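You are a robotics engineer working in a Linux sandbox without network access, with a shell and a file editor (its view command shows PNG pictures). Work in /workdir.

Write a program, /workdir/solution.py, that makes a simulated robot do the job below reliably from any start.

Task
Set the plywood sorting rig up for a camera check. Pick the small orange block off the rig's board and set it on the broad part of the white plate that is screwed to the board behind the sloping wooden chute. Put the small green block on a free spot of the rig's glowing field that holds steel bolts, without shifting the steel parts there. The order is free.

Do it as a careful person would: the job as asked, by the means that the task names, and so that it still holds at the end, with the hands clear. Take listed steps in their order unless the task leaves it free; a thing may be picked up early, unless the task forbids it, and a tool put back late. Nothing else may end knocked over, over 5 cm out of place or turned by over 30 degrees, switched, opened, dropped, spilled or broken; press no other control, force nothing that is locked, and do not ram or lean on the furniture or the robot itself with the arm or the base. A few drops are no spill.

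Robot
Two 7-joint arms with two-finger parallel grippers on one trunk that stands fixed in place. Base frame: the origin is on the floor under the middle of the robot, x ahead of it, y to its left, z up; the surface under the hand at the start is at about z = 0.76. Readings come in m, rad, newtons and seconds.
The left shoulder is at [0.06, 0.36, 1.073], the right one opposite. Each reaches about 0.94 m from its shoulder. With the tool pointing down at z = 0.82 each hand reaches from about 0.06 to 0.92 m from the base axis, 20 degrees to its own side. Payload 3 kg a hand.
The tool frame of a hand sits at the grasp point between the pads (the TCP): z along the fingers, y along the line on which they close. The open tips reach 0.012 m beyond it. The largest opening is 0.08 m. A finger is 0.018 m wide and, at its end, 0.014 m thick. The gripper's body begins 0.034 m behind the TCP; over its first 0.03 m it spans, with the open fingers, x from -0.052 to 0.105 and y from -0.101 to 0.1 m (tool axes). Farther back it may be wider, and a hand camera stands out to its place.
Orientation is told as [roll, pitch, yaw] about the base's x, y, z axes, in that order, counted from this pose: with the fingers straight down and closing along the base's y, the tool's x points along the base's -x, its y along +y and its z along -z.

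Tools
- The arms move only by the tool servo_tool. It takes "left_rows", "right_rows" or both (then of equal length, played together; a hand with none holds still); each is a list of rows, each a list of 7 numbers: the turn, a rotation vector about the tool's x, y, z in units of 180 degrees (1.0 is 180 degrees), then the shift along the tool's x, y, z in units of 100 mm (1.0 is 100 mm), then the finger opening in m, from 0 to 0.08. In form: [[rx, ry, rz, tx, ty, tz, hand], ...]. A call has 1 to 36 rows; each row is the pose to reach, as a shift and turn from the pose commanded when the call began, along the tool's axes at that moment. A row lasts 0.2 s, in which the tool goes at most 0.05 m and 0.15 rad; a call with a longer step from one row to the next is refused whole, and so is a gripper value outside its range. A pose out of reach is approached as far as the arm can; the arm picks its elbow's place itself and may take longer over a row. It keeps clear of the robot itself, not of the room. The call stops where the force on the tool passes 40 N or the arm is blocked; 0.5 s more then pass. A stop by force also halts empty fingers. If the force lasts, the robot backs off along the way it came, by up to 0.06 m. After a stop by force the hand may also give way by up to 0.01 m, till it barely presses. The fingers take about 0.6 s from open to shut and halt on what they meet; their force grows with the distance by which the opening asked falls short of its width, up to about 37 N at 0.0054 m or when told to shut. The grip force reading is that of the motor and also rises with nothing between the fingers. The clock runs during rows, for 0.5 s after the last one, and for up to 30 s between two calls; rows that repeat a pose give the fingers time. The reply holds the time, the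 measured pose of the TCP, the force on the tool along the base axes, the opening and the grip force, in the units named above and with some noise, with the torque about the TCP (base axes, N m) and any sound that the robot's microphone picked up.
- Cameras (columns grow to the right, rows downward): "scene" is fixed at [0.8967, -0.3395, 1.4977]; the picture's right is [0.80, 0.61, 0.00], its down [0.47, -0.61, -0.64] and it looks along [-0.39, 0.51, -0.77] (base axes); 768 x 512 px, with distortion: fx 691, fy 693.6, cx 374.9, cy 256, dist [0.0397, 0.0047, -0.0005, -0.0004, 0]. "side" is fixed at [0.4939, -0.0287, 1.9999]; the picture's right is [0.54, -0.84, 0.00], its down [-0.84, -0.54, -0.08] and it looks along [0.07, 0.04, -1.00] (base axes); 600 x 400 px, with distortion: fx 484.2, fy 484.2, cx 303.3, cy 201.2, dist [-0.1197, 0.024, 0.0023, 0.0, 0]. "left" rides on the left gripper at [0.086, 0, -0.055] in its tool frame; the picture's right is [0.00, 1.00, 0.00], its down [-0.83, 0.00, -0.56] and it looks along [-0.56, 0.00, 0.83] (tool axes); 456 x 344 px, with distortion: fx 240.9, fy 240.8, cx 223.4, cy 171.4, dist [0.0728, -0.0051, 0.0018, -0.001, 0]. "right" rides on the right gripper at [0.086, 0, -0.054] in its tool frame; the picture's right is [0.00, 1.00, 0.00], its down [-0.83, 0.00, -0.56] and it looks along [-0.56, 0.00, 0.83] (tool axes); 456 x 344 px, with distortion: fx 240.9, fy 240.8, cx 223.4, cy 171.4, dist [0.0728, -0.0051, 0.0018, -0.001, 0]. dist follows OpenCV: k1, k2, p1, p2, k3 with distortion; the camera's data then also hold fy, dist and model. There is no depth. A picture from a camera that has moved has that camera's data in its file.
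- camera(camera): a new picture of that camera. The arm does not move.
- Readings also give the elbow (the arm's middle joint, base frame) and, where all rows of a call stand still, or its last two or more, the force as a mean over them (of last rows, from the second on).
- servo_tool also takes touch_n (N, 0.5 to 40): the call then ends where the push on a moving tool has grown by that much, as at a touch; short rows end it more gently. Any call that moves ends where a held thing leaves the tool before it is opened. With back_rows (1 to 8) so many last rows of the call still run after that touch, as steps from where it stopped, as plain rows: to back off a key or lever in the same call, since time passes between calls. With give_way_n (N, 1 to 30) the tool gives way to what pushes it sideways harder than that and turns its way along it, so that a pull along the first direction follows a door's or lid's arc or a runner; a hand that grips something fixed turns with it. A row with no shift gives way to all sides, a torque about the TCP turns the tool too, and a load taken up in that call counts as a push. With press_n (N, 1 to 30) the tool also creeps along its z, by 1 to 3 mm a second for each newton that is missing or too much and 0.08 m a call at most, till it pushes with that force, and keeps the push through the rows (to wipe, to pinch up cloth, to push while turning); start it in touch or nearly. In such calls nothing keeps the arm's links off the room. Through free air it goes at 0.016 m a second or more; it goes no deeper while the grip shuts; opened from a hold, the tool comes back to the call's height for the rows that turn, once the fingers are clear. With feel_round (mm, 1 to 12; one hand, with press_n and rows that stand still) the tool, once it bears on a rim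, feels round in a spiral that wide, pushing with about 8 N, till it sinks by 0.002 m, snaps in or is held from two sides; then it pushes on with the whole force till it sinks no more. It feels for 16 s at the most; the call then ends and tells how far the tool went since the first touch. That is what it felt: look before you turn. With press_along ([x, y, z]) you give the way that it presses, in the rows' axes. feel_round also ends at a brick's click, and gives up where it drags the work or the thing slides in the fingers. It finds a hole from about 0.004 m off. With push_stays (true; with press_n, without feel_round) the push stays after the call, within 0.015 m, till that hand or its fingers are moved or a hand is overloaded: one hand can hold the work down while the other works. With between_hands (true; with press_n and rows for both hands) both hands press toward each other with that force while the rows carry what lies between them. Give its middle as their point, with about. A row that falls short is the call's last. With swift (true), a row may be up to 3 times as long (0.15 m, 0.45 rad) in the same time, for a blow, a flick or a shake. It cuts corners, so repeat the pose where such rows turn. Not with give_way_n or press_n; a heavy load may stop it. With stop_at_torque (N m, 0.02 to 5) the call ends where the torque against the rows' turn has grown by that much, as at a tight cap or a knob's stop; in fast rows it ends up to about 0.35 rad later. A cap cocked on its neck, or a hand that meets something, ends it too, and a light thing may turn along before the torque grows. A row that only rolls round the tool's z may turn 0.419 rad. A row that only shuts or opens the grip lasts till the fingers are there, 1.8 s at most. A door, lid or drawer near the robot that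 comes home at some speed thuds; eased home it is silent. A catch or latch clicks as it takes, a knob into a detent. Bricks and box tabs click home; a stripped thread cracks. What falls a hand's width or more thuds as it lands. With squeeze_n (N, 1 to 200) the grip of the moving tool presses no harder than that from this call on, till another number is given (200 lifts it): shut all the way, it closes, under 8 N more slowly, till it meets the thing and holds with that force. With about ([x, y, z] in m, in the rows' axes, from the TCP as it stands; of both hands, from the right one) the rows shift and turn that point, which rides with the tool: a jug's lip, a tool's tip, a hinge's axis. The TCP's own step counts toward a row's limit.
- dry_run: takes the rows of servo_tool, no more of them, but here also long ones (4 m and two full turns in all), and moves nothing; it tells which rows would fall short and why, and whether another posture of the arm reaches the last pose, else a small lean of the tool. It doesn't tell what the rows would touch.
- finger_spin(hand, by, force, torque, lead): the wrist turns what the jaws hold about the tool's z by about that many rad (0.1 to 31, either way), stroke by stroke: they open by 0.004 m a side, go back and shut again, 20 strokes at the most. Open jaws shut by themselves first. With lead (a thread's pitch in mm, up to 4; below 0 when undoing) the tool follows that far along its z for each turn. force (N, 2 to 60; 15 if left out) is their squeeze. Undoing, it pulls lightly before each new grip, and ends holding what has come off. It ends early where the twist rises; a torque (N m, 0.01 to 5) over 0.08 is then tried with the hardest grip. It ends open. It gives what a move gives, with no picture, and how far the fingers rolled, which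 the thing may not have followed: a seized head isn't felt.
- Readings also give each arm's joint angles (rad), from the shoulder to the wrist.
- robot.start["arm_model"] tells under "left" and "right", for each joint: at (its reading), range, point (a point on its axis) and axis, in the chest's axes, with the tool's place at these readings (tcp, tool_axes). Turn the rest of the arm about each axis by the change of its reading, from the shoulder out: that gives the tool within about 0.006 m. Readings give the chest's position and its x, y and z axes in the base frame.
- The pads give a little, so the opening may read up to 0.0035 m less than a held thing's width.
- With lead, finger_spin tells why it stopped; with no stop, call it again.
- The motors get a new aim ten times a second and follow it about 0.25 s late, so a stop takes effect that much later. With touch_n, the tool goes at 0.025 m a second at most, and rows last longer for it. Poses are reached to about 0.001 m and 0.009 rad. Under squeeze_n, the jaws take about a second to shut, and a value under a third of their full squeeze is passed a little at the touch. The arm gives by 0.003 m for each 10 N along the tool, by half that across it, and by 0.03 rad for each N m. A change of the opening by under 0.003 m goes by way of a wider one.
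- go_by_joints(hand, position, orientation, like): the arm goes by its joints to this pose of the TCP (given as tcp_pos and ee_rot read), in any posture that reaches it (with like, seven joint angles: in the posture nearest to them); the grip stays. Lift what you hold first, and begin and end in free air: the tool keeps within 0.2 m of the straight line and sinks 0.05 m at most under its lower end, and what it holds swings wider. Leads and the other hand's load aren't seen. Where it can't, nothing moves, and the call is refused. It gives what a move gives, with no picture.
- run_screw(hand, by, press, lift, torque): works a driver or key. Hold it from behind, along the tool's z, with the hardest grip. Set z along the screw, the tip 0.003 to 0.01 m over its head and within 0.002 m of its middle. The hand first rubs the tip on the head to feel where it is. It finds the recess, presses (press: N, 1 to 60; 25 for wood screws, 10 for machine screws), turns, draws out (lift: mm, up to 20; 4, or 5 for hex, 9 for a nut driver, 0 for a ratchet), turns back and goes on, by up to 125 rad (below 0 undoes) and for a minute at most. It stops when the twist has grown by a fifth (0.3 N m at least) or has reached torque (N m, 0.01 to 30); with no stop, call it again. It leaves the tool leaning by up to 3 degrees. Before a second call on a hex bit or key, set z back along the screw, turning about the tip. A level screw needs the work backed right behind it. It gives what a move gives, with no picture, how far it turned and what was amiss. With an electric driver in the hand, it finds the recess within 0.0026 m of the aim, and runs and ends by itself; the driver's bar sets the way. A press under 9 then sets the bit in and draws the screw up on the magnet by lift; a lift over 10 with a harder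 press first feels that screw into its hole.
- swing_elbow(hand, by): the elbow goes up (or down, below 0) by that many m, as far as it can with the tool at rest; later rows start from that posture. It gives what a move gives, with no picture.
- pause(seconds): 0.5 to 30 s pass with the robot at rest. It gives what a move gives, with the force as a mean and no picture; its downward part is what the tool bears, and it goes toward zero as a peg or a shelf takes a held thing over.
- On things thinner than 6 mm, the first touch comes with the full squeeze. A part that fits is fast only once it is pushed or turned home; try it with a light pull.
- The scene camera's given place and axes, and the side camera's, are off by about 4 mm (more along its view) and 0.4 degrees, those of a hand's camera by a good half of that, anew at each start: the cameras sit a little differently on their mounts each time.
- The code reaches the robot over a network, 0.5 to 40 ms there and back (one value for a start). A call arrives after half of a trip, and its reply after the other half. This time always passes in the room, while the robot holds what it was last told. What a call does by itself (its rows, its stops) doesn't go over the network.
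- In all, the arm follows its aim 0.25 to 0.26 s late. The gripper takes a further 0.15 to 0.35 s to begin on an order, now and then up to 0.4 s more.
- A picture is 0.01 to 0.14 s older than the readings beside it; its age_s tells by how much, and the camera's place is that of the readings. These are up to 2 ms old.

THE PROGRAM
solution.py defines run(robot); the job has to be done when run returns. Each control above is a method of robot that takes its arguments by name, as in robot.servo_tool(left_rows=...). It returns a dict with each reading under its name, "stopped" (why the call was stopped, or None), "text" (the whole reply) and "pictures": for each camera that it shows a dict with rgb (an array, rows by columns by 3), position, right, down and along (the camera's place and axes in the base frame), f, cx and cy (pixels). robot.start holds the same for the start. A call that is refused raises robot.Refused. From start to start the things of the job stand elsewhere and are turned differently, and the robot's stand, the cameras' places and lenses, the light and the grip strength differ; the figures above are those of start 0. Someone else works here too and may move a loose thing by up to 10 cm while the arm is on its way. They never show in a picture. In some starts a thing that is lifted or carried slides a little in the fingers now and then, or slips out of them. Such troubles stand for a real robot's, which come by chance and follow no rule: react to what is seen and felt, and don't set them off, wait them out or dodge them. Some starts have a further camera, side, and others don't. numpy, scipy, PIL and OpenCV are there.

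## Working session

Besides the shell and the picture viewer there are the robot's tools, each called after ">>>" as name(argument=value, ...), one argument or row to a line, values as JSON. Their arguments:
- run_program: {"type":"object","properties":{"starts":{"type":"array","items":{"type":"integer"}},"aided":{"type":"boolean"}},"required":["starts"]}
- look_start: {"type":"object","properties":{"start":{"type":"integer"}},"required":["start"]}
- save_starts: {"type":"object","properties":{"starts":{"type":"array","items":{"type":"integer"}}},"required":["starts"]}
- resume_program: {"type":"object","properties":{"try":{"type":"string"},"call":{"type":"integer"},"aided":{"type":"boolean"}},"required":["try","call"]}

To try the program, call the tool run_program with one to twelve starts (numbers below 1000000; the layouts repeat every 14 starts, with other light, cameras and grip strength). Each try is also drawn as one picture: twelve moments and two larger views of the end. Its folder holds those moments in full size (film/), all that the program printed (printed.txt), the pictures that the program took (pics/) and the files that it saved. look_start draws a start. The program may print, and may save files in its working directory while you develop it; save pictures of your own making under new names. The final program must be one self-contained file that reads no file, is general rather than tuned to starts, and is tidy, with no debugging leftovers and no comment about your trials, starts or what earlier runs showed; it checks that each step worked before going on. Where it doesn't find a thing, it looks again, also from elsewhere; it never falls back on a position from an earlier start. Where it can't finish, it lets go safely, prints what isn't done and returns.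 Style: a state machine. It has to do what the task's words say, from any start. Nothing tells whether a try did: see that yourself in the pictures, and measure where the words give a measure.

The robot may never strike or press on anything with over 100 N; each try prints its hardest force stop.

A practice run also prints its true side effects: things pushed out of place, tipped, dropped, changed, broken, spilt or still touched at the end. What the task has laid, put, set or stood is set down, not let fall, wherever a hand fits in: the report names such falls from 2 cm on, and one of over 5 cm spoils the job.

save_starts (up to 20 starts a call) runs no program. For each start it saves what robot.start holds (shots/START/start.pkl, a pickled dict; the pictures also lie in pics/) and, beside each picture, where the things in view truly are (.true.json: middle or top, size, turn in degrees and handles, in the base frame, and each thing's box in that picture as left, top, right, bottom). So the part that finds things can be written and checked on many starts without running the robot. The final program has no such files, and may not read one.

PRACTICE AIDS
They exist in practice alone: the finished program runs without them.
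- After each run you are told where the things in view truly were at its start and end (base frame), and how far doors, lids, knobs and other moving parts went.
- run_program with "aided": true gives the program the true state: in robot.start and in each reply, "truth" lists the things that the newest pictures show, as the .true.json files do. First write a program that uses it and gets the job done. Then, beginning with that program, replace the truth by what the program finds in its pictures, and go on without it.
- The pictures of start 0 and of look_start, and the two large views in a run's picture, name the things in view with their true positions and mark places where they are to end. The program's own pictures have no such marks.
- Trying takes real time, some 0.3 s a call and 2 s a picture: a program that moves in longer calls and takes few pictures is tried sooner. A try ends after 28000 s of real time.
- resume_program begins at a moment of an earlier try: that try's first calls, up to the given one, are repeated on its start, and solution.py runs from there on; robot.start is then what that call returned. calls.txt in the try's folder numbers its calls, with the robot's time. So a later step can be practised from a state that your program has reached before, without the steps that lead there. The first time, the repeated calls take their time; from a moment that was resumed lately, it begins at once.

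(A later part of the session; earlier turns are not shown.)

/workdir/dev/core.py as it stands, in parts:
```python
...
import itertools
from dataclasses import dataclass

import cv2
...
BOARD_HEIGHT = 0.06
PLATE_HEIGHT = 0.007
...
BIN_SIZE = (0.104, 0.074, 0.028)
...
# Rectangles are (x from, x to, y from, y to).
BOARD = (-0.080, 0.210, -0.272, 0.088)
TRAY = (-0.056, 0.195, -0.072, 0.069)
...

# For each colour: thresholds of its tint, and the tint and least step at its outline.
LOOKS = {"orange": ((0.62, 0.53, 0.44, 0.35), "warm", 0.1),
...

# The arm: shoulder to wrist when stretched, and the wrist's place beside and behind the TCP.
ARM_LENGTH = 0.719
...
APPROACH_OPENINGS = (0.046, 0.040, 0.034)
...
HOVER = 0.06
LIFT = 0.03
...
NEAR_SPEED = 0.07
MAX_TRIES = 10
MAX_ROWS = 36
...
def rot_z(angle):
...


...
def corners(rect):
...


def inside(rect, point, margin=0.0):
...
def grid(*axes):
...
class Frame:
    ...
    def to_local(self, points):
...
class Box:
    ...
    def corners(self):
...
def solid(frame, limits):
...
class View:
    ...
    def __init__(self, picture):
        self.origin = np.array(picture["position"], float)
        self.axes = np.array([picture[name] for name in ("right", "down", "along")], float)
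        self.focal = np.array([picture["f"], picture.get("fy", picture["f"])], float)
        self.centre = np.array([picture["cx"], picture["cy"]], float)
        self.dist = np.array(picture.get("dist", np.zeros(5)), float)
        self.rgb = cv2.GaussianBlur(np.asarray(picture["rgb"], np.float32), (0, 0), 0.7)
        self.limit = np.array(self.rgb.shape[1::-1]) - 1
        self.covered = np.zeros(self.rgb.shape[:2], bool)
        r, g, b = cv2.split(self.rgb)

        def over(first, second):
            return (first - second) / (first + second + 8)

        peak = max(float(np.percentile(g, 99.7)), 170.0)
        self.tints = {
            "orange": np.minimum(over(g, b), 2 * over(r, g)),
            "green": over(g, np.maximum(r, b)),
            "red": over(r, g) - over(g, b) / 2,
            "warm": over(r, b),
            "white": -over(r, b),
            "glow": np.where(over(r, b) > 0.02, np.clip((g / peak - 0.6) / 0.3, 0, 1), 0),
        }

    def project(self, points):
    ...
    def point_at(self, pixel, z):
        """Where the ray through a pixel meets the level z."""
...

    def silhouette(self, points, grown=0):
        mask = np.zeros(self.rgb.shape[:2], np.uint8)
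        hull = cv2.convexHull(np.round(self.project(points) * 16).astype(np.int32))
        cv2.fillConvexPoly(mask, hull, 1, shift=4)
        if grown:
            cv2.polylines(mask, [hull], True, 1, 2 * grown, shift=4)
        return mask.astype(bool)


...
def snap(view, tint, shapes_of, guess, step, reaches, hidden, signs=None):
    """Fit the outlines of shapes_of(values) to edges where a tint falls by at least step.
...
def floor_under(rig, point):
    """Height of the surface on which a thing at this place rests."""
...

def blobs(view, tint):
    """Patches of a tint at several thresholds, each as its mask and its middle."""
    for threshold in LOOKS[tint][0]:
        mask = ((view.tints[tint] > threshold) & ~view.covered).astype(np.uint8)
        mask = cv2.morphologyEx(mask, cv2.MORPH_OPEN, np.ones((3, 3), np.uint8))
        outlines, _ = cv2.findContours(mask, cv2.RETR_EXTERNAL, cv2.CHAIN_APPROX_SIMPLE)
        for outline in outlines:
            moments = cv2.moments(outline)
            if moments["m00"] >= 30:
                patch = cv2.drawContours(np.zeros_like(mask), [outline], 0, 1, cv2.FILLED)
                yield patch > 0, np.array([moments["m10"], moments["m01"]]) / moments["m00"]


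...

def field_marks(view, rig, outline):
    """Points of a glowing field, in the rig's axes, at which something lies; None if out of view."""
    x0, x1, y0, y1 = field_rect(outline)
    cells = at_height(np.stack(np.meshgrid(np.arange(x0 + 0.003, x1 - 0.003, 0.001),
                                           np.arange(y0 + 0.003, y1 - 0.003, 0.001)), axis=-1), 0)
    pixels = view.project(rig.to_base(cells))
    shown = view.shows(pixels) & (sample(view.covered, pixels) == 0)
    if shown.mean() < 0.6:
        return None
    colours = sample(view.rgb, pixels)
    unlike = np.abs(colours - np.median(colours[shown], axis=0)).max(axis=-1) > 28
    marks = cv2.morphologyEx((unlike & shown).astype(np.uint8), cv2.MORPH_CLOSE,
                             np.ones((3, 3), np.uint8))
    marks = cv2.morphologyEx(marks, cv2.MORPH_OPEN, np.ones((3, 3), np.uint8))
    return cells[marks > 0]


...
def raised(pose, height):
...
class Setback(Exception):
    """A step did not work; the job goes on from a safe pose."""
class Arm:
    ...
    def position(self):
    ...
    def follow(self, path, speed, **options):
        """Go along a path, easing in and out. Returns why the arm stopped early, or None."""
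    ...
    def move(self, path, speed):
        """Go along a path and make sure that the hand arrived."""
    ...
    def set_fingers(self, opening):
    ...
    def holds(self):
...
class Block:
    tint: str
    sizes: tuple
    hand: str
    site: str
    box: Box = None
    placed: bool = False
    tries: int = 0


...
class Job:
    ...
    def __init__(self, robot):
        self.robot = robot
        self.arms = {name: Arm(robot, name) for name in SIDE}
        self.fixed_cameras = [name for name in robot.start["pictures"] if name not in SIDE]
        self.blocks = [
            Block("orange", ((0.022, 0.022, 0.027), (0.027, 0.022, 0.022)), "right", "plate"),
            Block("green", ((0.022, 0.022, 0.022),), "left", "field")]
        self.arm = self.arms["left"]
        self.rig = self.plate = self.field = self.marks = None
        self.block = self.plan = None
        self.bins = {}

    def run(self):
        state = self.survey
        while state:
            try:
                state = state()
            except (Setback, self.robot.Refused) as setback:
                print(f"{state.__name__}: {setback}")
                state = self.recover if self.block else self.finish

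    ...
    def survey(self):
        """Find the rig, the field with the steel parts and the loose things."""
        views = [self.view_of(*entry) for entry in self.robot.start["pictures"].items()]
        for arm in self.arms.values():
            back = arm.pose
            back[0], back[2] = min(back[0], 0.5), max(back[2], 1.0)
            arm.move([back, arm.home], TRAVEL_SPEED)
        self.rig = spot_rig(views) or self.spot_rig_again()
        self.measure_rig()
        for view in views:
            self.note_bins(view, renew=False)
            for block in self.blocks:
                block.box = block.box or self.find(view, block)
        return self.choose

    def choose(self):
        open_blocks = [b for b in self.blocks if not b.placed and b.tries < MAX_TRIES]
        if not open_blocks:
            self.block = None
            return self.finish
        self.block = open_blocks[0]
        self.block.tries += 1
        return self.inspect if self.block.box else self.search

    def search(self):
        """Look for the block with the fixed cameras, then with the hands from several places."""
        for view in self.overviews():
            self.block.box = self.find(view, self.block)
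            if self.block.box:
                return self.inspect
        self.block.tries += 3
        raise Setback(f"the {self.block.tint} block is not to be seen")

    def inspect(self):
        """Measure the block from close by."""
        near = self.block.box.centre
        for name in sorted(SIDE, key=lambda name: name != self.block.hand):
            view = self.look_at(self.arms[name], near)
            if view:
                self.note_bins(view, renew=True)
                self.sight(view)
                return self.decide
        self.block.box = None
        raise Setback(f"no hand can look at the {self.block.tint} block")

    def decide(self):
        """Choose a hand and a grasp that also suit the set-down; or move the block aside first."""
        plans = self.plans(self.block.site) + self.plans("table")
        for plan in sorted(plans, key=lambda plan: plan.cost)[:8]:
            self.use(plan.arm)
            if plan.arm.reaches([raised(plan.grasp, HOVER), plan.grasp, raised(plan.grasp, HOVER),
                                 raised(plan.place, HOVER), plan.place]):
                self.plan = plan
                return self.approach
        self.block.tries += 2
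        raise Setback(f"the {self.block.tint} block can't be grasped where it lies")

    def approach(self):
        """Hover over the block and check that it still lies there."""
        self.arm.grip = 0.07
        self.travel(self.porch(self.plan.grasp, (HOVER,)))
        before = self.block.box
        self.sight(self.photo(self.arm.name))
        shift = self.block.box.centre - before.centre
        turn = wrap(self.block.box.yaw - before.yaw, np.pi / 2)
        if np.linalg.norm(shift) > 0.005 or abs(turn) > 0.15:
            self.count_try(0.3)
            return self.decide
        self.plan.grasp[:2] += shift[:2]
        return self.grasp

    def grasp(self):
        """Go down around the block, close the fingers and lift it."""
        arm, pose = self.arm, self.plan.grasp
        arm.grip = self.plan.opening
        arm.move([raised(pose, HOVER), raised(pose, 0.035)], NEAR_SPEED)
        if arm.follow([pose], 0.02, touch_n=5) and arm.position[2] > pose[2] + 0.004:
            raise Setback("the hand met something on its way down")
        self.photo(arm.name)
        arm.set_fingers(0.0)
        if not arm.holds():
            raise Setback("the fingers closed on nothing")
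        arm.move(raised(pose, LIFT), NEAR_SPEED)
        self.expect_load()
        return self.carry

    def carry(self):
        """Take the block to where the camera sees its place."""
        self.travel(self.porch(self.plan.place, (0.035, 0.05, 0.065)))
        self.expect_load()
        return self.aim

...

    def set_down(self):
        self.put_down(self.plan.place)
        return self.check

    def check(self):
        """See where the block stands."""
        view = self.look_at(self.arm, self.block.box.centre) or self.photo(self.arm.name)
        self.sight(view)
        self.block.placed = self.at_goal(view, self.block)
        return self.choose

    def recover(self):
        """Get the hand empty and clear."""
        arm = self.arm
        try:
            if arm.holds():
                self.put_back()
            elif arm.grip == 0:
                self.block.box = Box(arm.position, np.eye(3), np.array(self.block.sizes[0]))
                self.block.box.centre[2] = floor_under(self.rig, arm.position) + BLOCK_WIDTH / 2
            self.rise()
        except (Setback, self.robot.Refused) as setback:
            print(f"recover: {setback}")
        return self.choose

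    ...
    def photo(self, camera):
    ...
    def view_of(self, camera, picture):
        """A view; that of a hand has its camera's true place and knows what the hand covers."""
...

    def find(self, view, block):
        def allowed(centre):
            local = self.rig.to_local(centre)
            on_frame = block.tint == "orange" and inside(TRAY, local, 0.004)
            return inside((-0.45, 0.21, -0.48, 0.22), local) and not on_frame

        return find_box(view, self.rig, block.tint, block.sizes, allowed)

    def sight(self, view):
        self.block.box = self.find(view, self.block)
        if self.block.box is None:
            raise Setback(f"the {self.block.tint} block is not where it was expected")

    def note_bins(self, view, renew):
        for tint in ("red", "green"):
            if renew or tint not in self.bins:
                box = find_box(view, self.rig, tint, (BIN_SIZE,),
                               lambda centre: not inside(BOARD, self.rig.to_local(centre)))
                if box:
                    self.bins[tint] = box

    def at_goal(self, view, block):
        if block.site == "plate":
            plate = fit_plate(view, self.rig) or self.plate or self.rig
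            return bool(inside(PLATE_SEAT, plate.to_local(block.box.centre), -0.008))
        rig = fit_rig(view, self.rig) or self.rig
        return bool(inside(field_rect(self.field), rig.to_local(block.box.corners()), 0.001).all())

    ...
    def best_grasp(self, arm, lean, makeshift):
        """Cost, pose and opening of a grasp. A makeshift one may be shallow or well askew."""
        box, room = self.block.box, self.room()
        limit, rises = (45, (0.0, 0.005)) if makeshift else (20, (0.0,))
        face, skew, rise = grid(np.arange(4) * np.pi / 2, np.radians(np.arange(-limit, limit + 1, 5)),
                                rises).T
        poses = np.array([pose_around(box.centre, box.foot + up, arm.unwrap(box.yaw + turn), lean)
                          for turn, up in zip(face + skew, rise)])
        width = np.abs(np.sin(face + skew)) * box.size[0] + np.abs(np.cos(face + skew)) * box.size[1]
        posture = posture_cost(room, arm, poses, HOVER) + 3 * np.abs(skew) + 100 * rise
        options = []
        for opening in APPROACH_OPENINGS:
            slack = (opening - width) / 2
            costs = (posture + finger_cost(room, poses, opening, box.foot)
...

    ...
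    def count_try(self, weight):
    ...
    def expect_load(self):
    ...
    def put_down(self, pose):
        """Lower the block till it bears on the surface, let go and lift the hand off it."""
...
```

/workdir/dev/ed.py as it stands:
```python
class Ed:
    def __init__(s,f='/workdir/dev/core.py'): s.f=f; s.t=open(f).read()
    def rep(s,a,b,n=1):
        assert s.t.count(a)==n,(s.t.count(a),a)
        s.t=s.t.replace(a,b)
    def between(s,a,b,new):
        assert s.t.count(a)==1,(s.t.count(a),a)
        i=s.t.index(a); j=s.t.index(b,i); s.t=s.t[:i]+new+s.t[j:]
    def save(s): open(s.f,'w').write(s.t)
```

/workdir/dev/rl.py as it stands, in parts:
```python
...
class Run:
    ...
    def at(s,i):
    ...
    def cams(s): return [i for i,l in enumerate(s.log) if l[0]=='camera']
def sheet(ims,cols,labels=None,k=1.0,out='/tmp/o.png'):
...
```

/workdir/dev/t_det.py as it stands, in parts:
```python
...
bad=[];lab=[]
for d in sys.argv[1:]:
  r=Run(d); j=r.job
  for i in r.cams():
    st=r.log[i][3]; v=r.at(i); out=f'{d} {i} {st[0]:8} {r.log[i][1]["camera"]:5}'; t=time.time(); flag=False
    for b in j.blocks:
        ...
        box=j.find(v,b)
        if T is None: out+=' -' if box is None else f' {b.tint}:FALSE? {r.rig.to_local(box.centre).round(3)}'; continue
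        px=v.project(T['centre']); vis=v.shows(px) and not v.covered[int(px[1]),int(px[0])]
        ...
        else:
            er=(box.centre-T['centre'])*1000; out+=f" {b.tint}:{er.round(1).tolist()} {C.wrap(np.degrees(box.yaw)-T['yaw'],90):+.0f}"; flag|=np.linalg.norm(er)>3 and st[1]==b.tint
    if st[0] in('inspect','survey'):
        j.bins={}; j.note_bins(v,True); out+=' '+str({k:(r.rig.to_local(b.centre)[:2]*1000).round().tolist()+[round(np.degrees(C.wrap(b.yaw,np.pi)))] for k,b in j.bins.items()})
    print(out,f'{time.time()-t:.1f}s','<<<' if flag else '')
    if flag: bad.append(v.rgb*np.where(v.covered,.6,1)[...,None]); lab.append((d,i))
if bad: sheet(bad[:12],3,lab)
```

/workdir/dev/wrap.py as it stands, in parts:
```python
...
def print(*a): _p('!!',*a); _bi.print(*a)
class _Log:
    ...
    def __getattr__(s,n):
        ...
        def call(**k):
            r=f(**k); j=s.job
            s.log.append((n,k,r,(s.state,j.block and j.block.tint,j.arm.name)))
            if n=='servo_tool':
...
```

```bash
cd /workdir && cat > dev/tr.sh <<'E'
#!/bin/bash
# short trace: states, plans, boxes, problems, truths
for d in "$@"; do echo "== $d"; grep -E "^!!|plan |box |rig |stopped|fall short|cpu|camera" /workdir/runs/$d/trace.txt | grep -v "force on the tool changed" | sed -E "s/\{'camera': '([a-z]+)'\}/\1/; s/'small orange'/O/; s/'green test b'/G/; s/\[0.022 0.022 0.02[27]\]//; s/np.float64//g; s/  +/ /g" | cut -c1-170; done
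E
chmod +x dev/tr.sh; dev/tr.sh 005_start1 | tail -42; cd dev; python3 t_det.py 005_start1 005_start4 005_start5 005_start6 | grep "<<<" | grep -v grasp | cut -c1-150
```

```text
 [47] camera left [(O, [0.866, 0.019, 0.84], -64.0, 0), (G, [0.763, 0.164, 0.831], -120.0, 0)]
!! approach: the green block is not where it was expected
 [49] camera scene [(O, [0.866, 0.019, 0.84], -64.0, 0), (G, [0.763, 0.164, 0.831], -120.0, 0)]
 [50] camera side [(O, [0.866, 0.019, 0.84], -64.0, 0), (G, [0.763, 0.164, 0.831], -120.0, 0)]
 [52] camera right [(O, [0.866, 0.019, 0.84], -64.0, 0), (G, [0.763, 0.164, 0.831], -120.0, 0)]
 [54] camera right [(O, [0.866, 0.019, 0.84], -64.0, 0), (G, [0.763, 0.164, 0.831], -120.0, 0)]
 [56] camera right [(O, [0.866, 0.019, 0.84], -64.0, 0), (G, [0.763, 0.164, 0.831], -120.0, 0)]
 [58] camera right [(O, [0.866, 0.019, 0.84], -64.0, 0), (G, [0.763, 0.164, 0.831], -120.0, 0)]
 box [0.6071 0.0573 0.771 ] 0.7 False
 [61] camera left [(O, [0.866, 0.019, 0.84], -64.0, 0), (G, [0.763, 0.164, 0.831], -120.0, 0)]
!! inspect: the green block is not where it was expected
 [63] camera scene [(O, [0.866, 0.019, 0.84], -64.0, 0), (G, [0.763, 0.164, 0.831], -120.0, 0)]
 [64] camera side [(O, [0.866, 0.019, 0.84], -64.0, 0), (G, [0.763, 0.164, 0.831], -120.0, 0)]
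 [66] camera right [(O, [0.866, 0.019, 0.84], -64.0, 0), (G, [0.763, 0.164, 0.831], -120.0, 0)]
 [68] camera right [(O, [0.866, 0.019, 0.84], -64.0, 0), (G, [0.763, 0.164, 0.831], -120.0, 0)]
 [70] camera right [(O, [0.866, 0.019, 0.84], -64.0, 0), (G, [0.763, 0.164, 0.831], -120.0, 0)]
 [72] camera right [(O, [0.866, 0.019, 0.84], -64.0, 0), (G, [0.763, 0.164, 0.831], -120.0, 0)]
 [75] camera left [(O, [0.866, 0.019, 0.84], -64.0, 0), (G, [0.763, 0.164, 0.831], -120.0, 0)]
 [77] camera left [(O, [0.866, 0.019, 0.84], -64.0, 0), (G, [0.763, 0.164, 0.831], -120.0, 0)]
 box [0.7638 0.1653 0.831 ] 54.5 False
 [79] camera left [(O, [0.866, 0.019, 0.84], -64.0, 0), (G, [0.763, 0.164, 0.831], -120.0, 0)]
 box [0.7639 0.1647 0.831 ] 65.3 False
 plan left table [0.7631 0.1651 0.842 ] [-30. 16.] [-0.2408 -0.2397 -0.043 ] [-22. 16.] 0.034 5.4
 [82] camera left [(O, [0.866, 0.019, 0.84], -64.0, 0), (G, [0.763, 0.164, 0.831], -120.0, 0)]
 box [0.7611 0.1657 0.831 ] 60.1 False
 [85] camera left [(O, [0.866, 0.019, 0.84], -64.0, 0), (G, [0.763, 0.164, 0.831], -120.0, 0)]
 [89] camera left [(O, [0.866, 0.019, 0.84], -64.0, 0), (G, [0.509, -0.084, 0.8], -112.0, 2)]
 plan left table [0.7604 0.1661 0.842 ] [-30. 16.] [-0.2408 -0.2397 -0.043 ] [-22. 16.] 0.034 5.4
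 [95] camera left [(O, [0.866, 0.019, 0.84], -64.0, 0), (G, [0.543, -0.097, 0.771], -112.0, 0)]
 box [ 0.5433 -0.0968 0.771 ] 68.3 False
 [97] camera left [(O, [0.866, 0.019, 0.84], -64.0, 0), (G, [0.543, -0.097, 0.771], -112.0, 0)]
 box [ 0.5431 -0.0969 0.771 ] 68.4 False
 plan left field [ 0.5424 -0.0966 0.777 ] [-22. 16.] [-0.0172 0.0209 0.017 ] [-30. 16.] 0.046 0.8
 [100] camera left [(O, [0.866, 0.019, 0.84], -64.0, 0), (G, [0.543, -0.097, 0.771], -112.0, 0)]
 box [ 0.5436 -0.0971 0.771 ] 68.2 False
 [103] camera left [(O, [0.866, 0.019, 0.84], -64.0, 0), (G, [0.543, -0.097, 0.771], -112.0, 0)]
 [107] camera left [(O, [0.866, 0.019, 0.84], -64.0, 0), (G, [0.735, 0.182, 0.865], -120.0, 0)]
 plan left field [ 0.5428 -0.0968 0.777 ] [-22. 16.] [-0.0172 0.0209 0.017 ] [-30. 16.] 0.046 0.8
 [113] camera left [(O, [0.866, 0.019, 0.84], -64.0, 0), (G, [0.764, 0.163, 0.831], -121.0, 0)]
 box [0.7634 0.1639 0.831 ] 59.4 True
!! The orange block is on the plate.
!! The green block is on the field.
005_start1 42 check    left  orange:[2.5, -1.1, -2.0] +3 green:[-118.8, -74.3, -60.0] +29 0.3s <<<
005_start1 44 inspect  left  orange:. green:[13.8, 11.5, 0.0] -1 {'red': [-136.0, -155.0, 0], 'green': [-135.0, -78.0, 0]} 0.4s <<<
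005_start1 47 approach left  orange:. green:MISS 0.1s <<<
005_start1 49 search   scene orange:[3.2, -0.3, 0.5] -4 green:MISS 0.4s <<<
005_start1 50 search   side  orange:[-0.2, 1.5, 0.5] -6 green:MISS 0.4s <<<
005_start1 58 search   right orange:. green:[-155.9, -106.7, -60.0] +31 0.1s <<<
005_start1 63 search   scene orange:[3.2, -0.3, 0.5] -4 green:MISS 0.4s <<<
005_start1 64 search   side  orange:[-0.2, 1.5, 0.5] -7 green:MISS 0.3s <<<
005_start1 75 search   left  orange:. green:MISS 0.3s <<<
005_start4 44 inspect  left  orange:. green:MISS {'green': [-134.0, -76.0, 0]} 0.5s <<<
005_start4 46 search   scene orange:[3.9, -5.2, 0.5] -12 green:MISS 0.9s <<<
005_start4 47 search   side  orange:[3.4, -4.0, 0.5] -0 green:MISS 0.2s <<<
005_start4 55 search   right orange:. green:[-163.7, -110.2, -60.0] +32 0.1s <<<
005_start4 60 search   scene orange:[3.9, -5.2, 0.5] -12 green:MISS 0.7s <<<
005_start4 61 search   side  orange:[3.4, -4.0, 0.5] -0 green:MISS 0.3s <<<
005_start4 69 search   right orange:. green:[-163.4, -110.2, -60.0] +32 0.0s <<<
005_start4 74 search   scene orange:[3.9, -5.2, 0.5] -12 green:MISS 0.7s <<<
005_start4 75 search   side  orange:[3.4, -4.0, 0.5] -1 green:MISS 0.3s <<<
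005_start4 83 search   right orange:. green:[-163.8, -109.0, -60.0] +32 0.0s <<<
005_start4 88 search   scene orange:[3.9, -5.2, 0.5] -12 green:MISS 0.8s <<<
005_start4 89 search   side  orange:[3.4, -4.0, 0.5] -1 green:MISS 0.4s <<<
005_start4 97 search   right orange:. green:[-164.0, -110.2, -60.0] +32 0.0s <<<
005_start4 102 search   scene orange:[3.9, -5.1, 0.5] -12 green:MISS 0.6s <<<
005_start4 103 search   side  orange:[3.4, -4.0, 0.5] -0 green:MISS 0.3s <<<
005_start4 111 search   right orange:. green:[-163.5, -109.8, -60.0] +32 0.1s <<<
005_start4 116 search   scene orange:[3.9, -5.2, 0.5] -12 green:MISS 0.5s <<<
005_start4 117 search   side  orange:[3.4, -4.0, 0.5] -1 green:MISS 0.2s <<<
005_start4 125 search   right orange:. green:[-163.7, -110.1, -60.0] +33 0.1s <<<
005_start4 130 search   scene orange:[3.8, -5.2, 0.5] -12 green:MISS 0.7s <<<
005_start4 131 search   side  orange:[3.4, -4.0, 0.5] -0 green:MISS 0.2s <<<
005_start4 139 search   right orange:. green:[-164.3, -109.7, -60.0] +33 0.1s <<<
005_start4 144 search   scene orange:[3.9, -5.2, 0.5] -12 green:MISS 0.8s <<<
005_start4 145 search   side  orange:[3.4, -4.0, 0.5] -1 green:MISS 0.2s <<<
005_start4 153 search   right orange:. green:[-163.5, -110.5, -60.0] +32 0.0s <<<
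005_start5 60 check    left  orange:[-0.6, -1.7, 0.5] +3 green:[-122.2, -72.6, -60.0] +23 0.4s <<<
005_start5 62 inspect  left  orange:. green:MISS {'red': [-136.0, -156.0, 0], 'green': [-136.0, -80.0, 0]} 0.4s <<<
005_start5 64 search   scene orange:MISS green:MISS 0.4s <<<
005_start5 65 search   side  orange:[3.6, -0.7, 0.5] -2 green:MISS 0.2s <<<
005_start5 76 search   left  orange:. green:MISS 0.3s <<<
005_start6 42 check    left  orange:[1.2, -0.1, 0.5] +4 green:MISS 0.2s <<<
005_start6 44 search   scene orange:[4.0, 11.7, 0.5] -4 green:MISS 0.3s <<<
005_start6 45 search   side  orange:[-1.7, -1.1, 0.5] -12 green:MISS 0.3s <<<
005_start6 56 search   left  orange:. green:MISS 0.2s <<<
005_start6 58 search   left  orange:[1.1, -0.5, 0.5] +4 green:MISS 0.4s <<<
005_start6 60 search   left  orange:. green:MISS 0.0s <<<
005_start6 62 search   left  orange:. green:[-66.6, -72.8, -60.0] +30 0.1s <<<
005_start6 64 inspect  left  orange:. green:MISS {'red': [-135.0, -154.0, 0], 'green': [-134.0, -78.0, 0]} 0.3s <<<
005_start6 66 search   scene orange:[4.0, 11.7, 0.5] -4 green:MISS 0.3s <<<
005_start6 67 search   side  orange:[-1.7, -1.3, 0.5] -12 green:MISS 0.3s <<<
005_start6 78 search   left  orange:. green:MISS 0.2s <<<
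005_start6 80 search   left  orange:[1.2, -0.6, 0.5] +4 green:MISS 0.4s <<<
005_start6 86 search   scene orange:[4.0, 11.7, 0.5] -4 green:MISS 0.3s <<<
005_start6 87 search   side  orange:[-1.7, -1.2, 0.5] -12 green:MISS 0.3s <<<
005_start6 98 search   left  orange:. green:MISS 0.2s <<<
005_start6 100 search   left  orange:[1.3, -0.6, 0.5] +4 green:MISS 0.4s <<<
005_start6 102 search   left  orange:. green:MISS 0.0s <<<
005_start6 104 search   left  orange:. green:[-67.5, -74.5, -60.0] +17 0.1s <<<
005_start6 106 inspect  left  orange:. green:MISS {'red': [-135.0, -156.0, -1], 'green': [-134.0, -78.0, 0]} 0.3s <<<
005_start6 108 search   scene orange:[4.0, 11.7, 0.5] -4 green:MISS 0.3s <<<
005_start6 109 search   side  orange:[-1.6, -1.2, 0.5] -12 green:MISS 0.3s <<<
005_start6 120 search   left  orange:. green:MISS 0.3s <<<
005_start6 122 search   left  orange:[1.2, -1.2, 0.5] +4 green:MISS 0.9s <<<
005_start6 124 search   left  orange:. green:MISS 0.0s <<<
```

View /tmp/o.png

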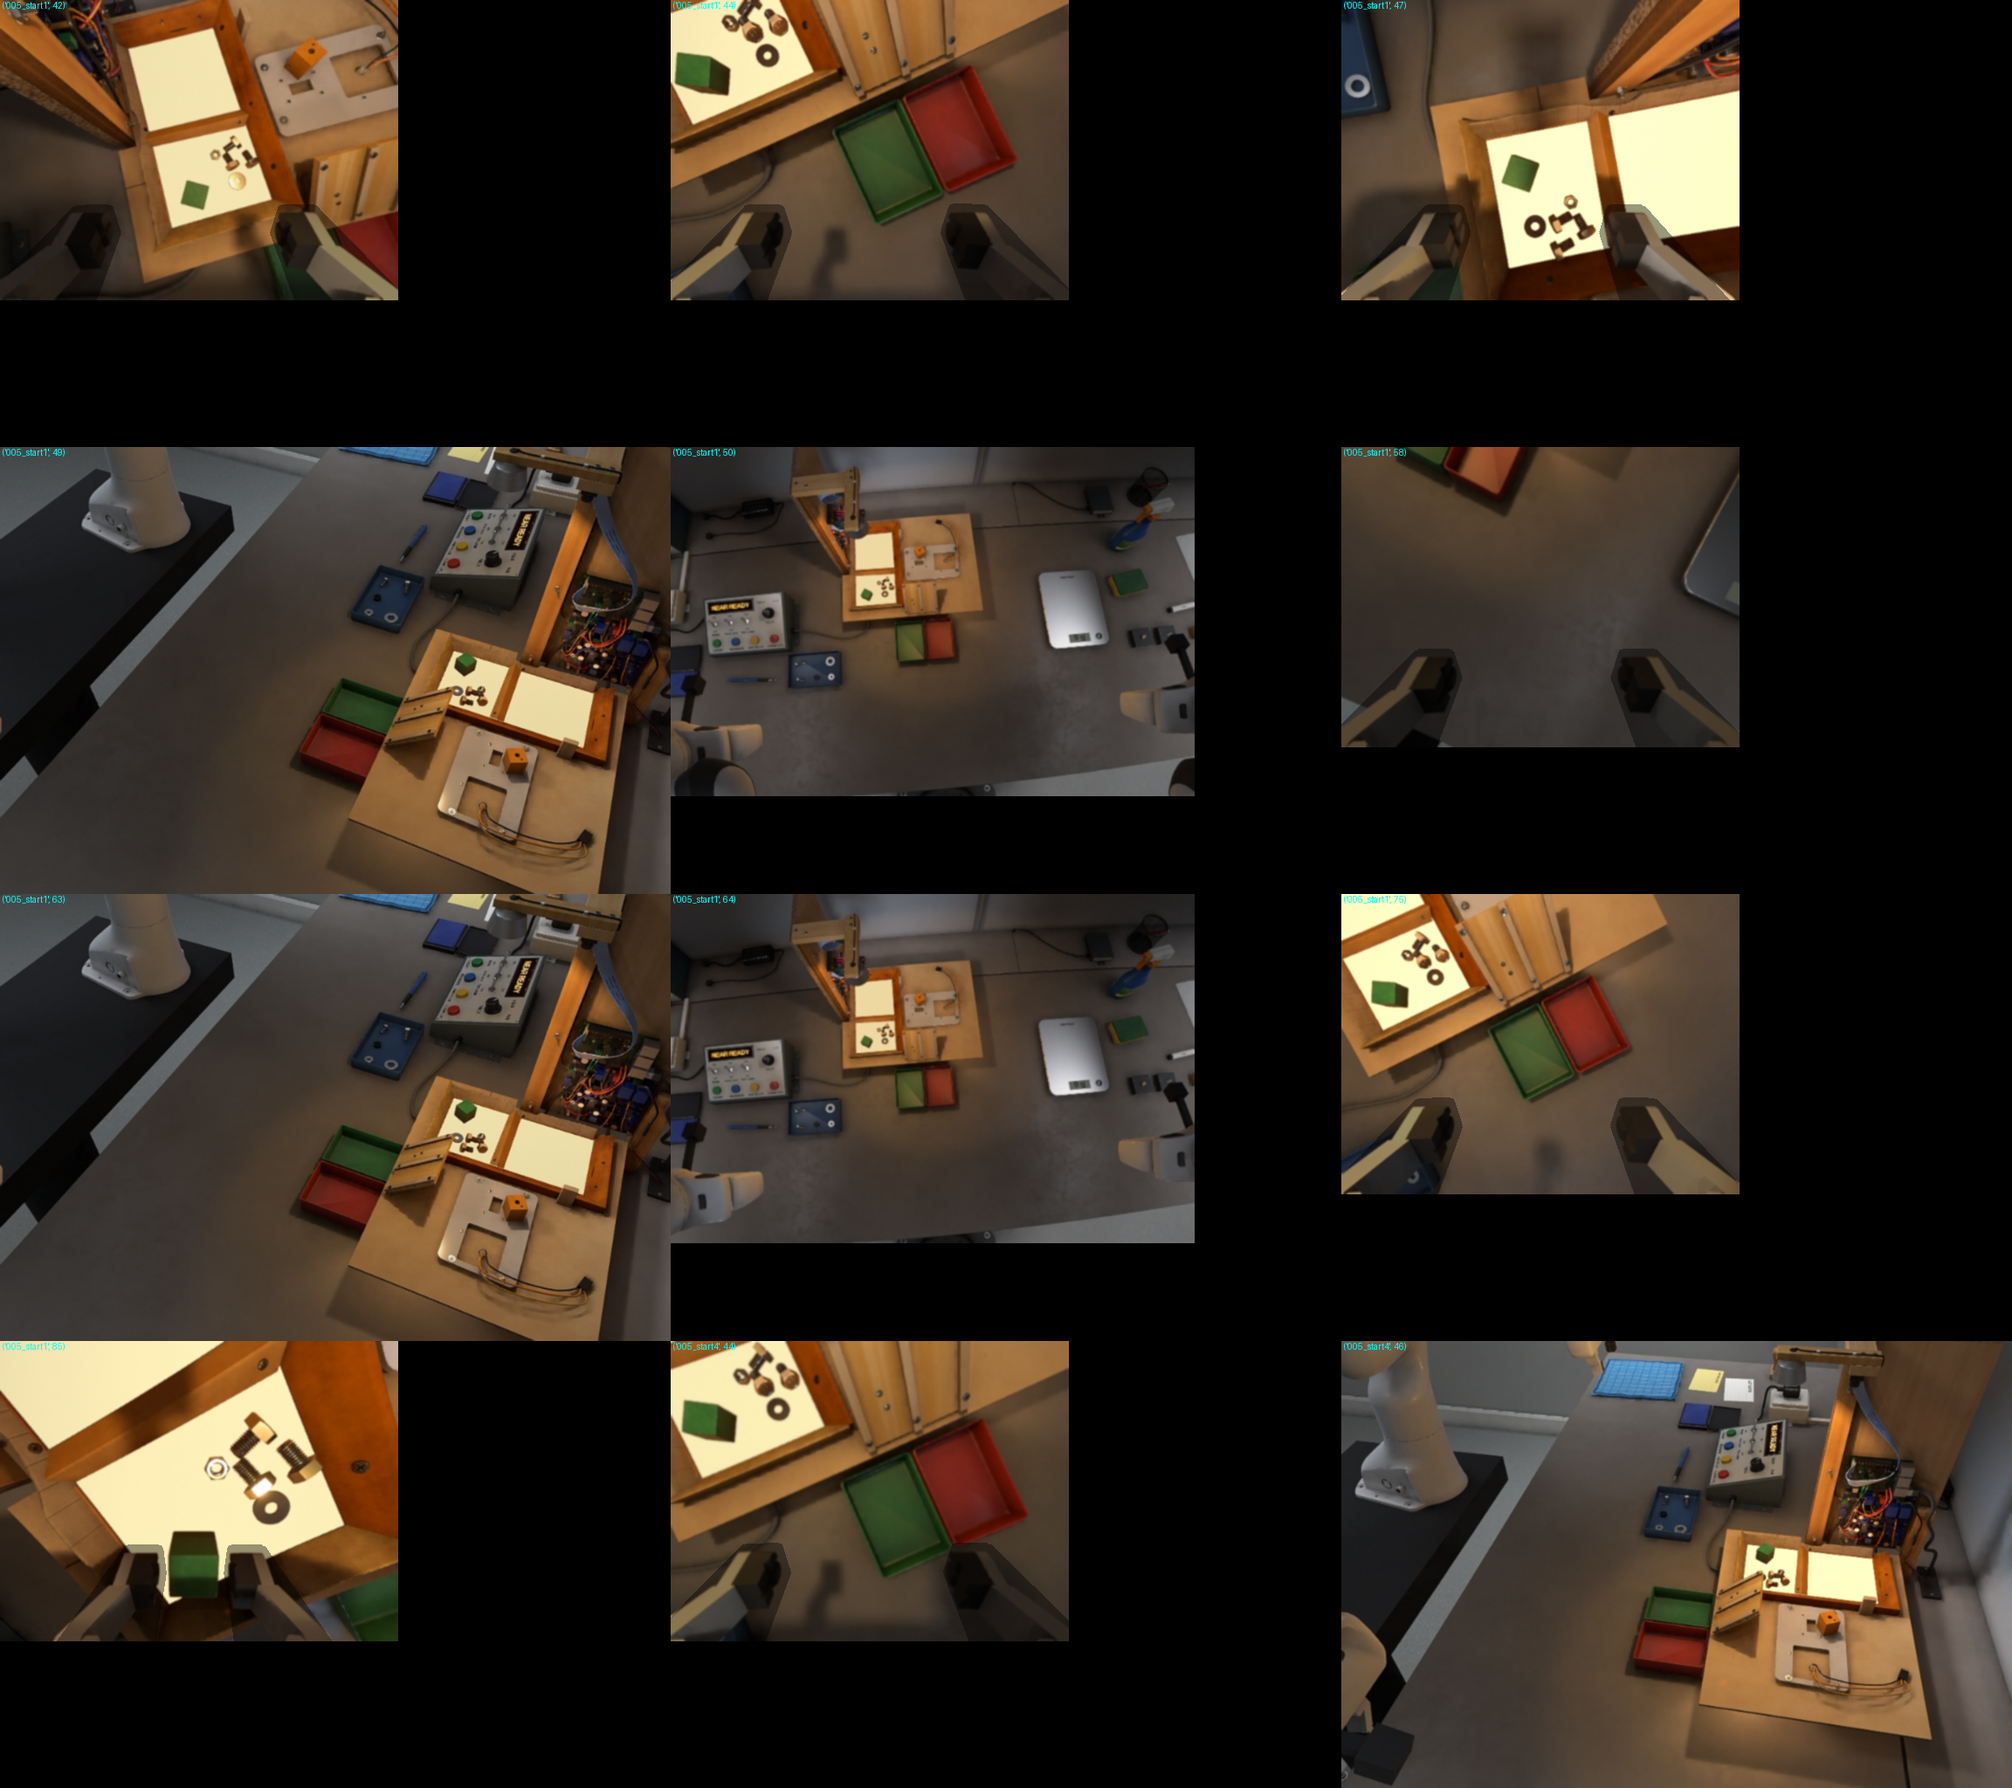

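```bash
cd /workdir/dev && python3 - <<'E'
from ed import Ed
e=Ed()
e.rep('''            "green": over(g, np.maximum(r, b)),
''','''            "green": over(g, np.maximum(r, b)) - 0.35 * np.clip((r - 110) / 140, 0, 1),
''')
e.between('# For each colour:','# The arm: shoulder','''# For each colour: thresholds that part it from its surroundings, the least tint of its clearest
# part, and the tint and least step at its outline.
LOOKS = {"orange": ((0.62, 0.53, 0.44, 0.35), 0.45, "warm", 0.1),
         "green": ((0.17, 0.1, 0.03, -0.08, -0.17), 0.03, "green", 0.07),
         "red": ((0.3, 0.2), 0.2, "red", 0.12)}

''')
e.between("def blobs(","def field_marks(",'''def blobs(view, tint, ignored):
    """Patches of a tint at several thresholds, each as its mask and its middle."""
    thresholds, core = LOOKS[tint][:2]
    for threshold in thresholds:
        mask = ((view.tints[tint] > threshold) & ~ignored).astype(np.uint8)
        mask = cv2.morphologyEx(mask, cv2.MORPH_OPEN, np.ones((3, 3), np.uint8))
        outlines, _ = cv2.findContours(mask, cv2.RETR_CCOMP, cv2.CHAIN_APPROX_SIMPLE)
        for outline in outlines:
            if cv2.contourArea(outline, oriented=True) > -30:
                continue
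            patch = cv2.drawContours(np.zeros_like(mask), [outline], 0, 1, cv2.FILLED) > 0
            if np.percentile(view.tints[tint][patch], 80) > core:
                moments = cv2.moments(outline)
                yield patch, np.array([moments["m10"], moments["m01"]]) / moments["m00"]


def overlap(first, second):
    return np.sum(first & second) / max(np.sum(first | second), 1)


def fit_box(view, tint, mask, hidden, centre, size):
    """Fit a box that rests on a level to a patch. Returns how well it fits, and the box."""
    def box_of(values):
        return Box(np.append(values[:2], centre[2]), rot_z(values[2]), np.array(size))

    def agreement(values):
        return overlap(mask, view.silhouette(box_of(values).corners()) & ~hidden)

    period = np.pi / 2 if size[0] == size[1] else np.pi
    guess = max(([*centre[:2], yaw] for yaw in np.arange(0, period, np.pi / 16)), key=agreement)
    for stride in size[0] * np.array([0.16, 0.16, 0.08, 0.04]):
        steps = grid((0, -stride, stride), (0, -stride, stride), [0])
        guess = max([*(guess + steps), *(guess + grid([0], [0], (-0.15, 0.15)))], key=agreement)
    edge_tint, step = LOOKS[tint][2:]
    values, share = snap(view, edge_tint, lambda values: [box_of(values).corners()], guess, step,
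                         (max(np.sqrt(mask.sum()) / 8, 3), 3, 3), hidden)
    box = box_of(values)
    in_sight = np.sum(view.silhouette(box.corners()) & ~hidden) / view.area(box.corners())
    return (share + agreement(values)) / 2 * min(in_sight / 0.75, 1), box


def find_box(view, rig, tint, sizes, allowed, ignored):
    """The best fitting box of a tint whose middle is allowed, or None. The first size is likeliest."""
    board = solid(rig, (*BOARD, -0.01, 0.0)).corners()
    edges = np.vstack([np.linspace(a, b, 8) for a, b in itertools.combinations(board, 2)])
    behind_board = ignored | view.silhouette(edges, grown=1)
    best = (0.6, None)
    for mask, middle in blobs(view, tint, ignored):
        for size, level in itertools.product(sizes, (PLATE_HEIGHT, 0.0, -BOARD_HEIGHT)):
            floor = rig.origin[2] + level
            centre = view.point_at(middle, floor + size[2] / 2)
            if abs(floor_under(rig, centre) - floor) > 0.001 or not allowed(centre):
                continue
            hidden = behind_board if level < 0 else ignored
            expected = view.area(Box(centre, np.eye(3), np.array(size)).corners())
            if 0.4 * expected < np.sum(mask & ~hidden) < 1.6 * expected:
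                score, box = fit_box(view, tint, mask & ~hidden, hidden, centre, size)
                best = max(best, (score - 0.08 * (size != sizes[0]), box), key=lambda fit: fit[0])
    return best[1]


''')
e.rep('''    def silhouette(self, points, grown=0):''','''    def area(self, points):
        """Pixels that a convex thing would cover if it were all in sight."""
        return max(cv2.contourArea(cv2.convexHull(self.project(points).astype(np.float32))), 1)

    def silhouette(self, points, grown=0):''')
e.between("    def find(self, view, block):","    def sight(",'''    def find(self, view, block):
        """The block's box in a view, or None. Things of its own colour are left out."""
        def allowed(centre):
            local = self.rig.to_local(centre)
            on_frame = block.tint == "orange" and inside(TRAY, local, 0.004)
            return inside(WORK_AREA, local) and not on_frame

        ignored = view.covered
        if block.tint == "green":
            twin = self.find_bin(view, "green") or self.bins.get("green")
            if twin:
                ignored = ignored | view.silhouette(twin.corners(), grown=2)
        return find_box(view, self.rig, block.tint, block.sizes, allowed, ignored)

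    def find_bin(self, view, tint):
        def allowed(centre):
            local = self.rig.to_local(centre)
            return inside(WORK_AREA, local) and not inside(BOARD, local)

        return find_box(view, self.rig, tint, (BIN_SIZE,), allowed, view.covered)

''')
e.between("    def note_bins(","    def at_goal",'''    def note_bins(self, view):
        for tint in ("red", "green"):
            box = self.find_bin(view, tint)
            if box:
                self.bins[tint] = box

''')
e.rep("self.note_bins(view, renew=True)","self.note_bins(view)")
e.rep('''        for view in views:
            self.note_bins(view, renew=False)
            for block in self.blocks:
                block.box = block.box or self.find(view, block)
''','''        for view in views:
            self.note_bins(view)
        for view, block in itertools.product(reversed(views), self.blocks):
            block.box = block.box or self.find(view, block)
''')
e.rep('''        views = [self.view_of(*entry) for entry in self.robot.start["pictures"].items()]
''','''        views = [self.view_of(name, self.robot.start["pictures"][name])
                 for name in (*self.fixed_cameras, *self.arms)]
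''')
e.rep("BOARD = (","WORK_AREA = (-0.45, 0.21, -0.48, 0.22)\nBOARD = (")
e.save()
s=open('t_det.py').read().replace("j.bins={}; j.note_bins(v,True); out+=","j.note_bins(v); out+=")
s=s.replace("  r=Run(d); j=r.job\n","  r=Run(d); j=r.job; r.at(r.cams()[0])\n  for a in j.arms.values(): a.reading=r.log[0][2]\n  for n,p in r.log[0][2]['pictures'].items(): j.note_bins(j.view_of(n,p))\n  seen=set()\n")
s=s.replace("    st=r.log[i][3]; v=r.at(i);","    st=r.log[i][3]; v=r.at(i); key=(tuple(v.origin.round(2)),str([t.get('centre') for n,t in r.T.items() if 'block' in n]))\n    if key in seen or st[0]=='grasp': continue\n    seen.add(key);")
s=s.replace("flag|=np.linalg.norm(er)>3 and st[1]==b.tint","flag|=np.linalg.norm(er)>(20 if r.log[i][1]['camera'] in('scene','side') else 3 if st[1]==b.tint else 8)").replace("FALSE? {r.rig.to_local(box.centre).round(3)}'; continue","FALSE? {r.rig.to_local(box.centre).round(3)}'; flag|=box is not None; continue")
s=s.replace("sheet(bad[:12],3,lab)","sheet([cv2.resize(b,(456,344)) for b in bad[:9]],3,lab)")
open('t_det.py','w').write(s)
E
python3 - <<'E'
import cv2,numpy as np
m=np.zeros((40,40),np.uint8);m[5:35,5:35]=1;m[12:28,12:28]=0
print([cv2.contourArea(o,oriented=True) for o in cv2.findContours(m,cv2.RETR_CCOMP,cv2.CHAIN_APPROX_SIMPLE)[0]])
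E
python3 t_det.py 004 005_start1 005_start4 005_start5 005_start6 > /tmp/det.txt; wc -l /tmp/det.txt; grep "<<<" /tmp/det.txt | cut -c1-150; grep -E "(42|60) check" /tmp/det.txt
cd ..; for s in 4 5 6; do grep -A9 -m1 ">> grasp green" runs/005_start$s/trace.txt | cut -c1-120; done
```

```text
[-841.0, 287.0]
146 /tmp/det.txt
005_start5 4 survey   left  orange:[180.4, 387.3, -59.5] +17 green:. {'red': [-134.0, -157.0, 0], 'green': [-133.0, -79.0, 0]} 0.2s <<<
005_start5 90 aim      left  orange:[-14.3, 201.6, -6.5] -14 held 0.1s <<<
005_start1 42 check    left  orange:[2.5, -1.1, -2.0] +3 green:[1.2, 1.0, 0.0] -0 0.5s 
005_start4 42 check    left  orange:[0.5, 2.1, 0.5] +5 green:[0.8, 1.5, 0.0] -0 0.5s 
005_start5 42 check    left  orange:. green:[-0.6, -1.5, 0.0] -1 0.1s 
005_start5 60 check    left  orange:[-0.6, -1.7, 0.5] +3 green:[-0.8, -0.8, 0.0] -0 0.4s 
005_start6 42 check    left  orange:[1.2, -0.2, 0.5] +4 green:[1.1, 0.1, 0.0] -1 0.8s 
>> grasp green
   [30] 63.4 left n=7 tcp=[0.6618, -0.1514, 0.8126] op=0.0459 F=[0.8, 0.0, 0.2] q=[1.01, 1.17, -0.46, 1.0, 0.17, 0.99, -
   [31] 66.1 left n=11 tcp=[0.6609, -0.151, 0.777] op=0.0459 F=[0.3, -0.5, -0.1] q=[1.0, 1.24, -0.44, 0.97, 0.17, 0.96, 
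   [32] camera {'camera': 'left'} [('small orange', [0.865, 0.02, 0.84], -65.0, 0), ('green test b', [0.661, -0.152, 0.7
   [33] 67.7 left n=3 tcp=[0.6603, -0.1518, 0.7768] op=0.0215 F=[-0.2, 0.1, 0.5] q=[1.0, 1.24, -0.44, 0.96, 0.17, 0.96, 
   [34] 69.2 left n=5 tcp=[0.66, -0.1511, 0.8068] op=0.0215 F=[-0.4, -0.4, -0.3] q=[1.01, 1.17, -0.44, 1.01, 0.15, 0.98,
>> carry green
   [35] 75.6 left n=28 tcp=[0.735, 0.1823, 0.873] op=0.0215 F=[0.4, -0.7, 0.0] q=[0.02, 0.62, 0.24, 1.83, -0.13, 0.45, -
>> aim green
   [36] camera {'camera': 'left'} [('small orange', [0.865, 0.02, 0.84], -65.0, 0), ('green test b', [0.739, 0.18, 0.867
>> grasp green
   [30] 62.9 left n=7 tcp=[0.6651, -0.0862, 0.8163] op=0.0402 F=[-0.2, -0.7, 0.2] q=[0.87, 0.88, -0.26, 1.52, 0.08, 0.52
   [31] 65.6 left n=11 tcp=[0.6644, -0.0883, 0.7821] op=0.0402 F=[0.0, 0.1, 0.0] q=[0.86, 0.95, -0.25, 1.49, 0.08, 0.49,
   [32] camera {'camera': 'left'} [('small orange', [0.866, 0.02, 0.84], -65.0, 0), ('green test b', [0.666, -0.086, 0.7
   [33] 67.1 left n=3 tcp=[0.6644, -0.0883, 0.7823] op=0.0211 F=[-0.3, 0.4, 0.5] q=[0.86, 0.95, -0.25, 1.49, 0.08, 0.49,
   [34] 68.6 left n=5 tcp=[0.6649, -0.0878, 0.8112] op=0.0211 F=[-0.8, -0.1, 0.8] q=[0.88, 0.9, -0.27, 1.51, 0.1, 0.53, 
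>> carry green
   [35] 71.0 left n=9 tcp=[0.507, -0.0827, 0.8116] op=0.0211 F=[-0.2, 0.4, -0.9] q=[1.01, 0.59, -0.22, 2.08, -0.0, 0.22,
>> aim green
   [36] camera {'camera': 'left'} [('small orange', [0.866, 0.02, 0.84], -65.0, 0), ('green test b', [0.516, -0.086, 0.8
>> grasp green
   [30] 63.1 left n=7 tcp=[0.6181, -0.1391, 0.8142] op=0.0401 F=[-0.9, 0.5, 0.0] q=[1.3, 1.08, -0.69, 1.36, 0.23, 0.8, -
   [31] 66.0 left n=12 tcp=[0.6154, -0.1365, 0.7767] op=0.0401 F=[0.9, 0.0, -0.2] q=[1.29, 1.14, -0.66, 1.35, 0.22, 0.75
   [32] camera {'camera': 'left'} [('small orange', [0.817, -0.028, 0.84], -66.0, 0), ('green test b', [0.617, -0.138, 0
   [33] 67.1 left n=3 tcp=[0.6153, -0.1365, 0.7767] op=0.0213 F=[-0.2, 0.5, -0.4] q=[1.29, 1.14, -0.66, 1.35, 0.22, 0.75
   [34] 68.7 left n=5 tcp=[0.6162, -0.1383, 0.8075] op=0.0213 F=[-0.3, -0.7, -0.6] q=[1.31, 1.09, -0.7, 1.37, 0.24, 0.79
>> carry green
   [35] 74.5 left n=26 tcp=[0.6897, 0.1307, 0.8722] op=0.0213 F=[0.0, -0.3, 0.0] q=[-0.15, 0.6, 0.45, 2.02, -0.6, 0.19, 
>> aim green
   [36] camera {'camera': 'left'} [('small orange', [0.817, -0.028, 0.84], -66.0, 0), ('green test b', [0.694, 0.128, 0.
```

```bash
cd /workdir/dev && python3 - <<'E'
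from ed import Ed
e=Ed()
e.rep('''            on_frame = block.tint == "orange" and inside(TRAY, local, 0.004)
            return inside(WORK_AREA, local) and not on_frame
''','''            on_wood = block.tint == "orange" and inside(TRAY, local, 0.004)
            return inside(WORK_AREA, local) and not inside(TOWER_SIDE, local) and not on_wood
''')
e.rep("BOARD = (","TOWER_SIDE = (0.03, 0.25, 0.055, 0.25)\nBOARD = (")
e.rep('''                score, box = fit_box(view, tint, mask & ~hidden, hidden, centre, size)
                best = max(best, (score - 0.08 * (size != sizes[0]), box), key=lambda fit: fit[0])
''','''                score, box = fit_box(view, tint, mask & ~hidden, hidden, centre, size)
                score -= 0.08 * (size != sizes[0])
                if score > best[0] and allowed(box.centre):
                    best = score, box
''')
e.rep("from dataclasses import dataclass\n","from dataclasses import dataclass, field\n")
e.rep('''    placed: bool = False
    tries: int = 0
''','''    released: bool = False    # it was last let go of on its site
    placed: bool = False      # and was then seen to stand there
    tries: float = 0
    failed_grasps: list = field(default_factory=list)
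''')
e.rep('''        self.bins = {}
''','''        self.bins = {}
        self.reviewed = False
''')
e.between("    def choose(self):","    def search(self):",'''    def choose(self):
        """Take up a block that isn't in its place yet."""
        open_blocks = [b for b in self.blocks if not b.placed and b.tries < MAX_TRIES]
        if not open_blocks:
            return self.finish if self.reviewed else self.review
        self.block = open_blocks[0]
        self.block.tries += 1
        return self.inspect if self.block.box else self.search

''')
e.rep('''                self.sight(view)
                return self.decide
''','''                self.sight(view)
                self.block.placed = self.block.released and self.at_goal(view, self.block)
                return self.choose if self.block.placed else self.decide
''')
e.between("    def grasp(self):","    def carry(self):",'''    def grasp(self):
        """Go down around the block, close the fingers and lift it."""
        arm, pose = self.arm, self.plan.grasp
        arm.grip = self.plan.opening
        arm.move([raised(pose, HOVER), raised(pose, 0.035)], NEAR_SPEED)
        self.block.released = False
        if arm.follow([pose], 0.02, touch_n=5) and arm.position[2] > pose[2] + 0.004:
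            self.block.failed_grasps.append(pose)
            raise Setback("the hand met something on its way down")
        arm.set_fingers(0.0)
        if not arm.holds():
            self.block.failed_grasps.append(pose)
            raise Setback("the fingers closed on nothing")
        arm.move(raised(pose, LIFT), NEAR_SPEED)
        self.expect_load()
        return self.carry

''')
e.between("    def set_down(self):","    def recover(self):",'''    def set_down(self):
        """Stand the block on its place."""
        self.put_down(self.plan.place)
        self.block.released = self.plan.site == self.block.site
        return self.inspect

    def review(self):
        """See that the block that was placed first still stands where it did."""
        self.reviewed = True
        view = self.photo(self.arm.name)
        for block in self.blocks:
            if block.placed and block is not self.block:
                box = self.find(view, block)
                block.placed = bool(box and np.linalg.norm(box.centre - block.box.centre) < 0.008)
                block.tries = min(block.tries, MAX_TRIES - 3)
        return self.choose

''')
e.rep('''        """Measure the block from close by."""
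''','''        """Measure the block from close by, and see whether it stands on its site."""
''')
e.rep('''        """Choose a hand and a grasp that also suit the set-down; or move the block aside first."""
''','''        """Choose a hand and a grasp that also suit the set-down; or move the block aside first."""
        self.count_try(0.5)
''')
e.rep('''            self.count_try(0.3)
            return self.decide''','''            return self.decide''')
e.rep("MAX_TRIES = 10","MAX_TRIES = 14")
e.rep('''        options = []
        for opening in APPROACH_OPENINGS:''','''        for failed in self.block.failed_grasps:
            posture += 3 * np.exp(-np.sum(((poses - failed) / (0.01, 0.01, 0.01, 0.25, 0.5)) ** 2, axis=1))
        options = []
        for opening in APPROACH_OPENINGS:''')
e.rep('''                state = self.recover if self.block else self.finish''','''                state = self.recover if self.block else self.finish''')
e.save()
s=open('wrap.py').read()
s=s.replace("            r=f(**k); j=s.job\n","            r=f(**k); j=s.job\n")
open('wrap.py','w').write(s)
E
cd .. && cat dev/core.py dev/wrap.py > solution.py
```

```text
(no output)
```

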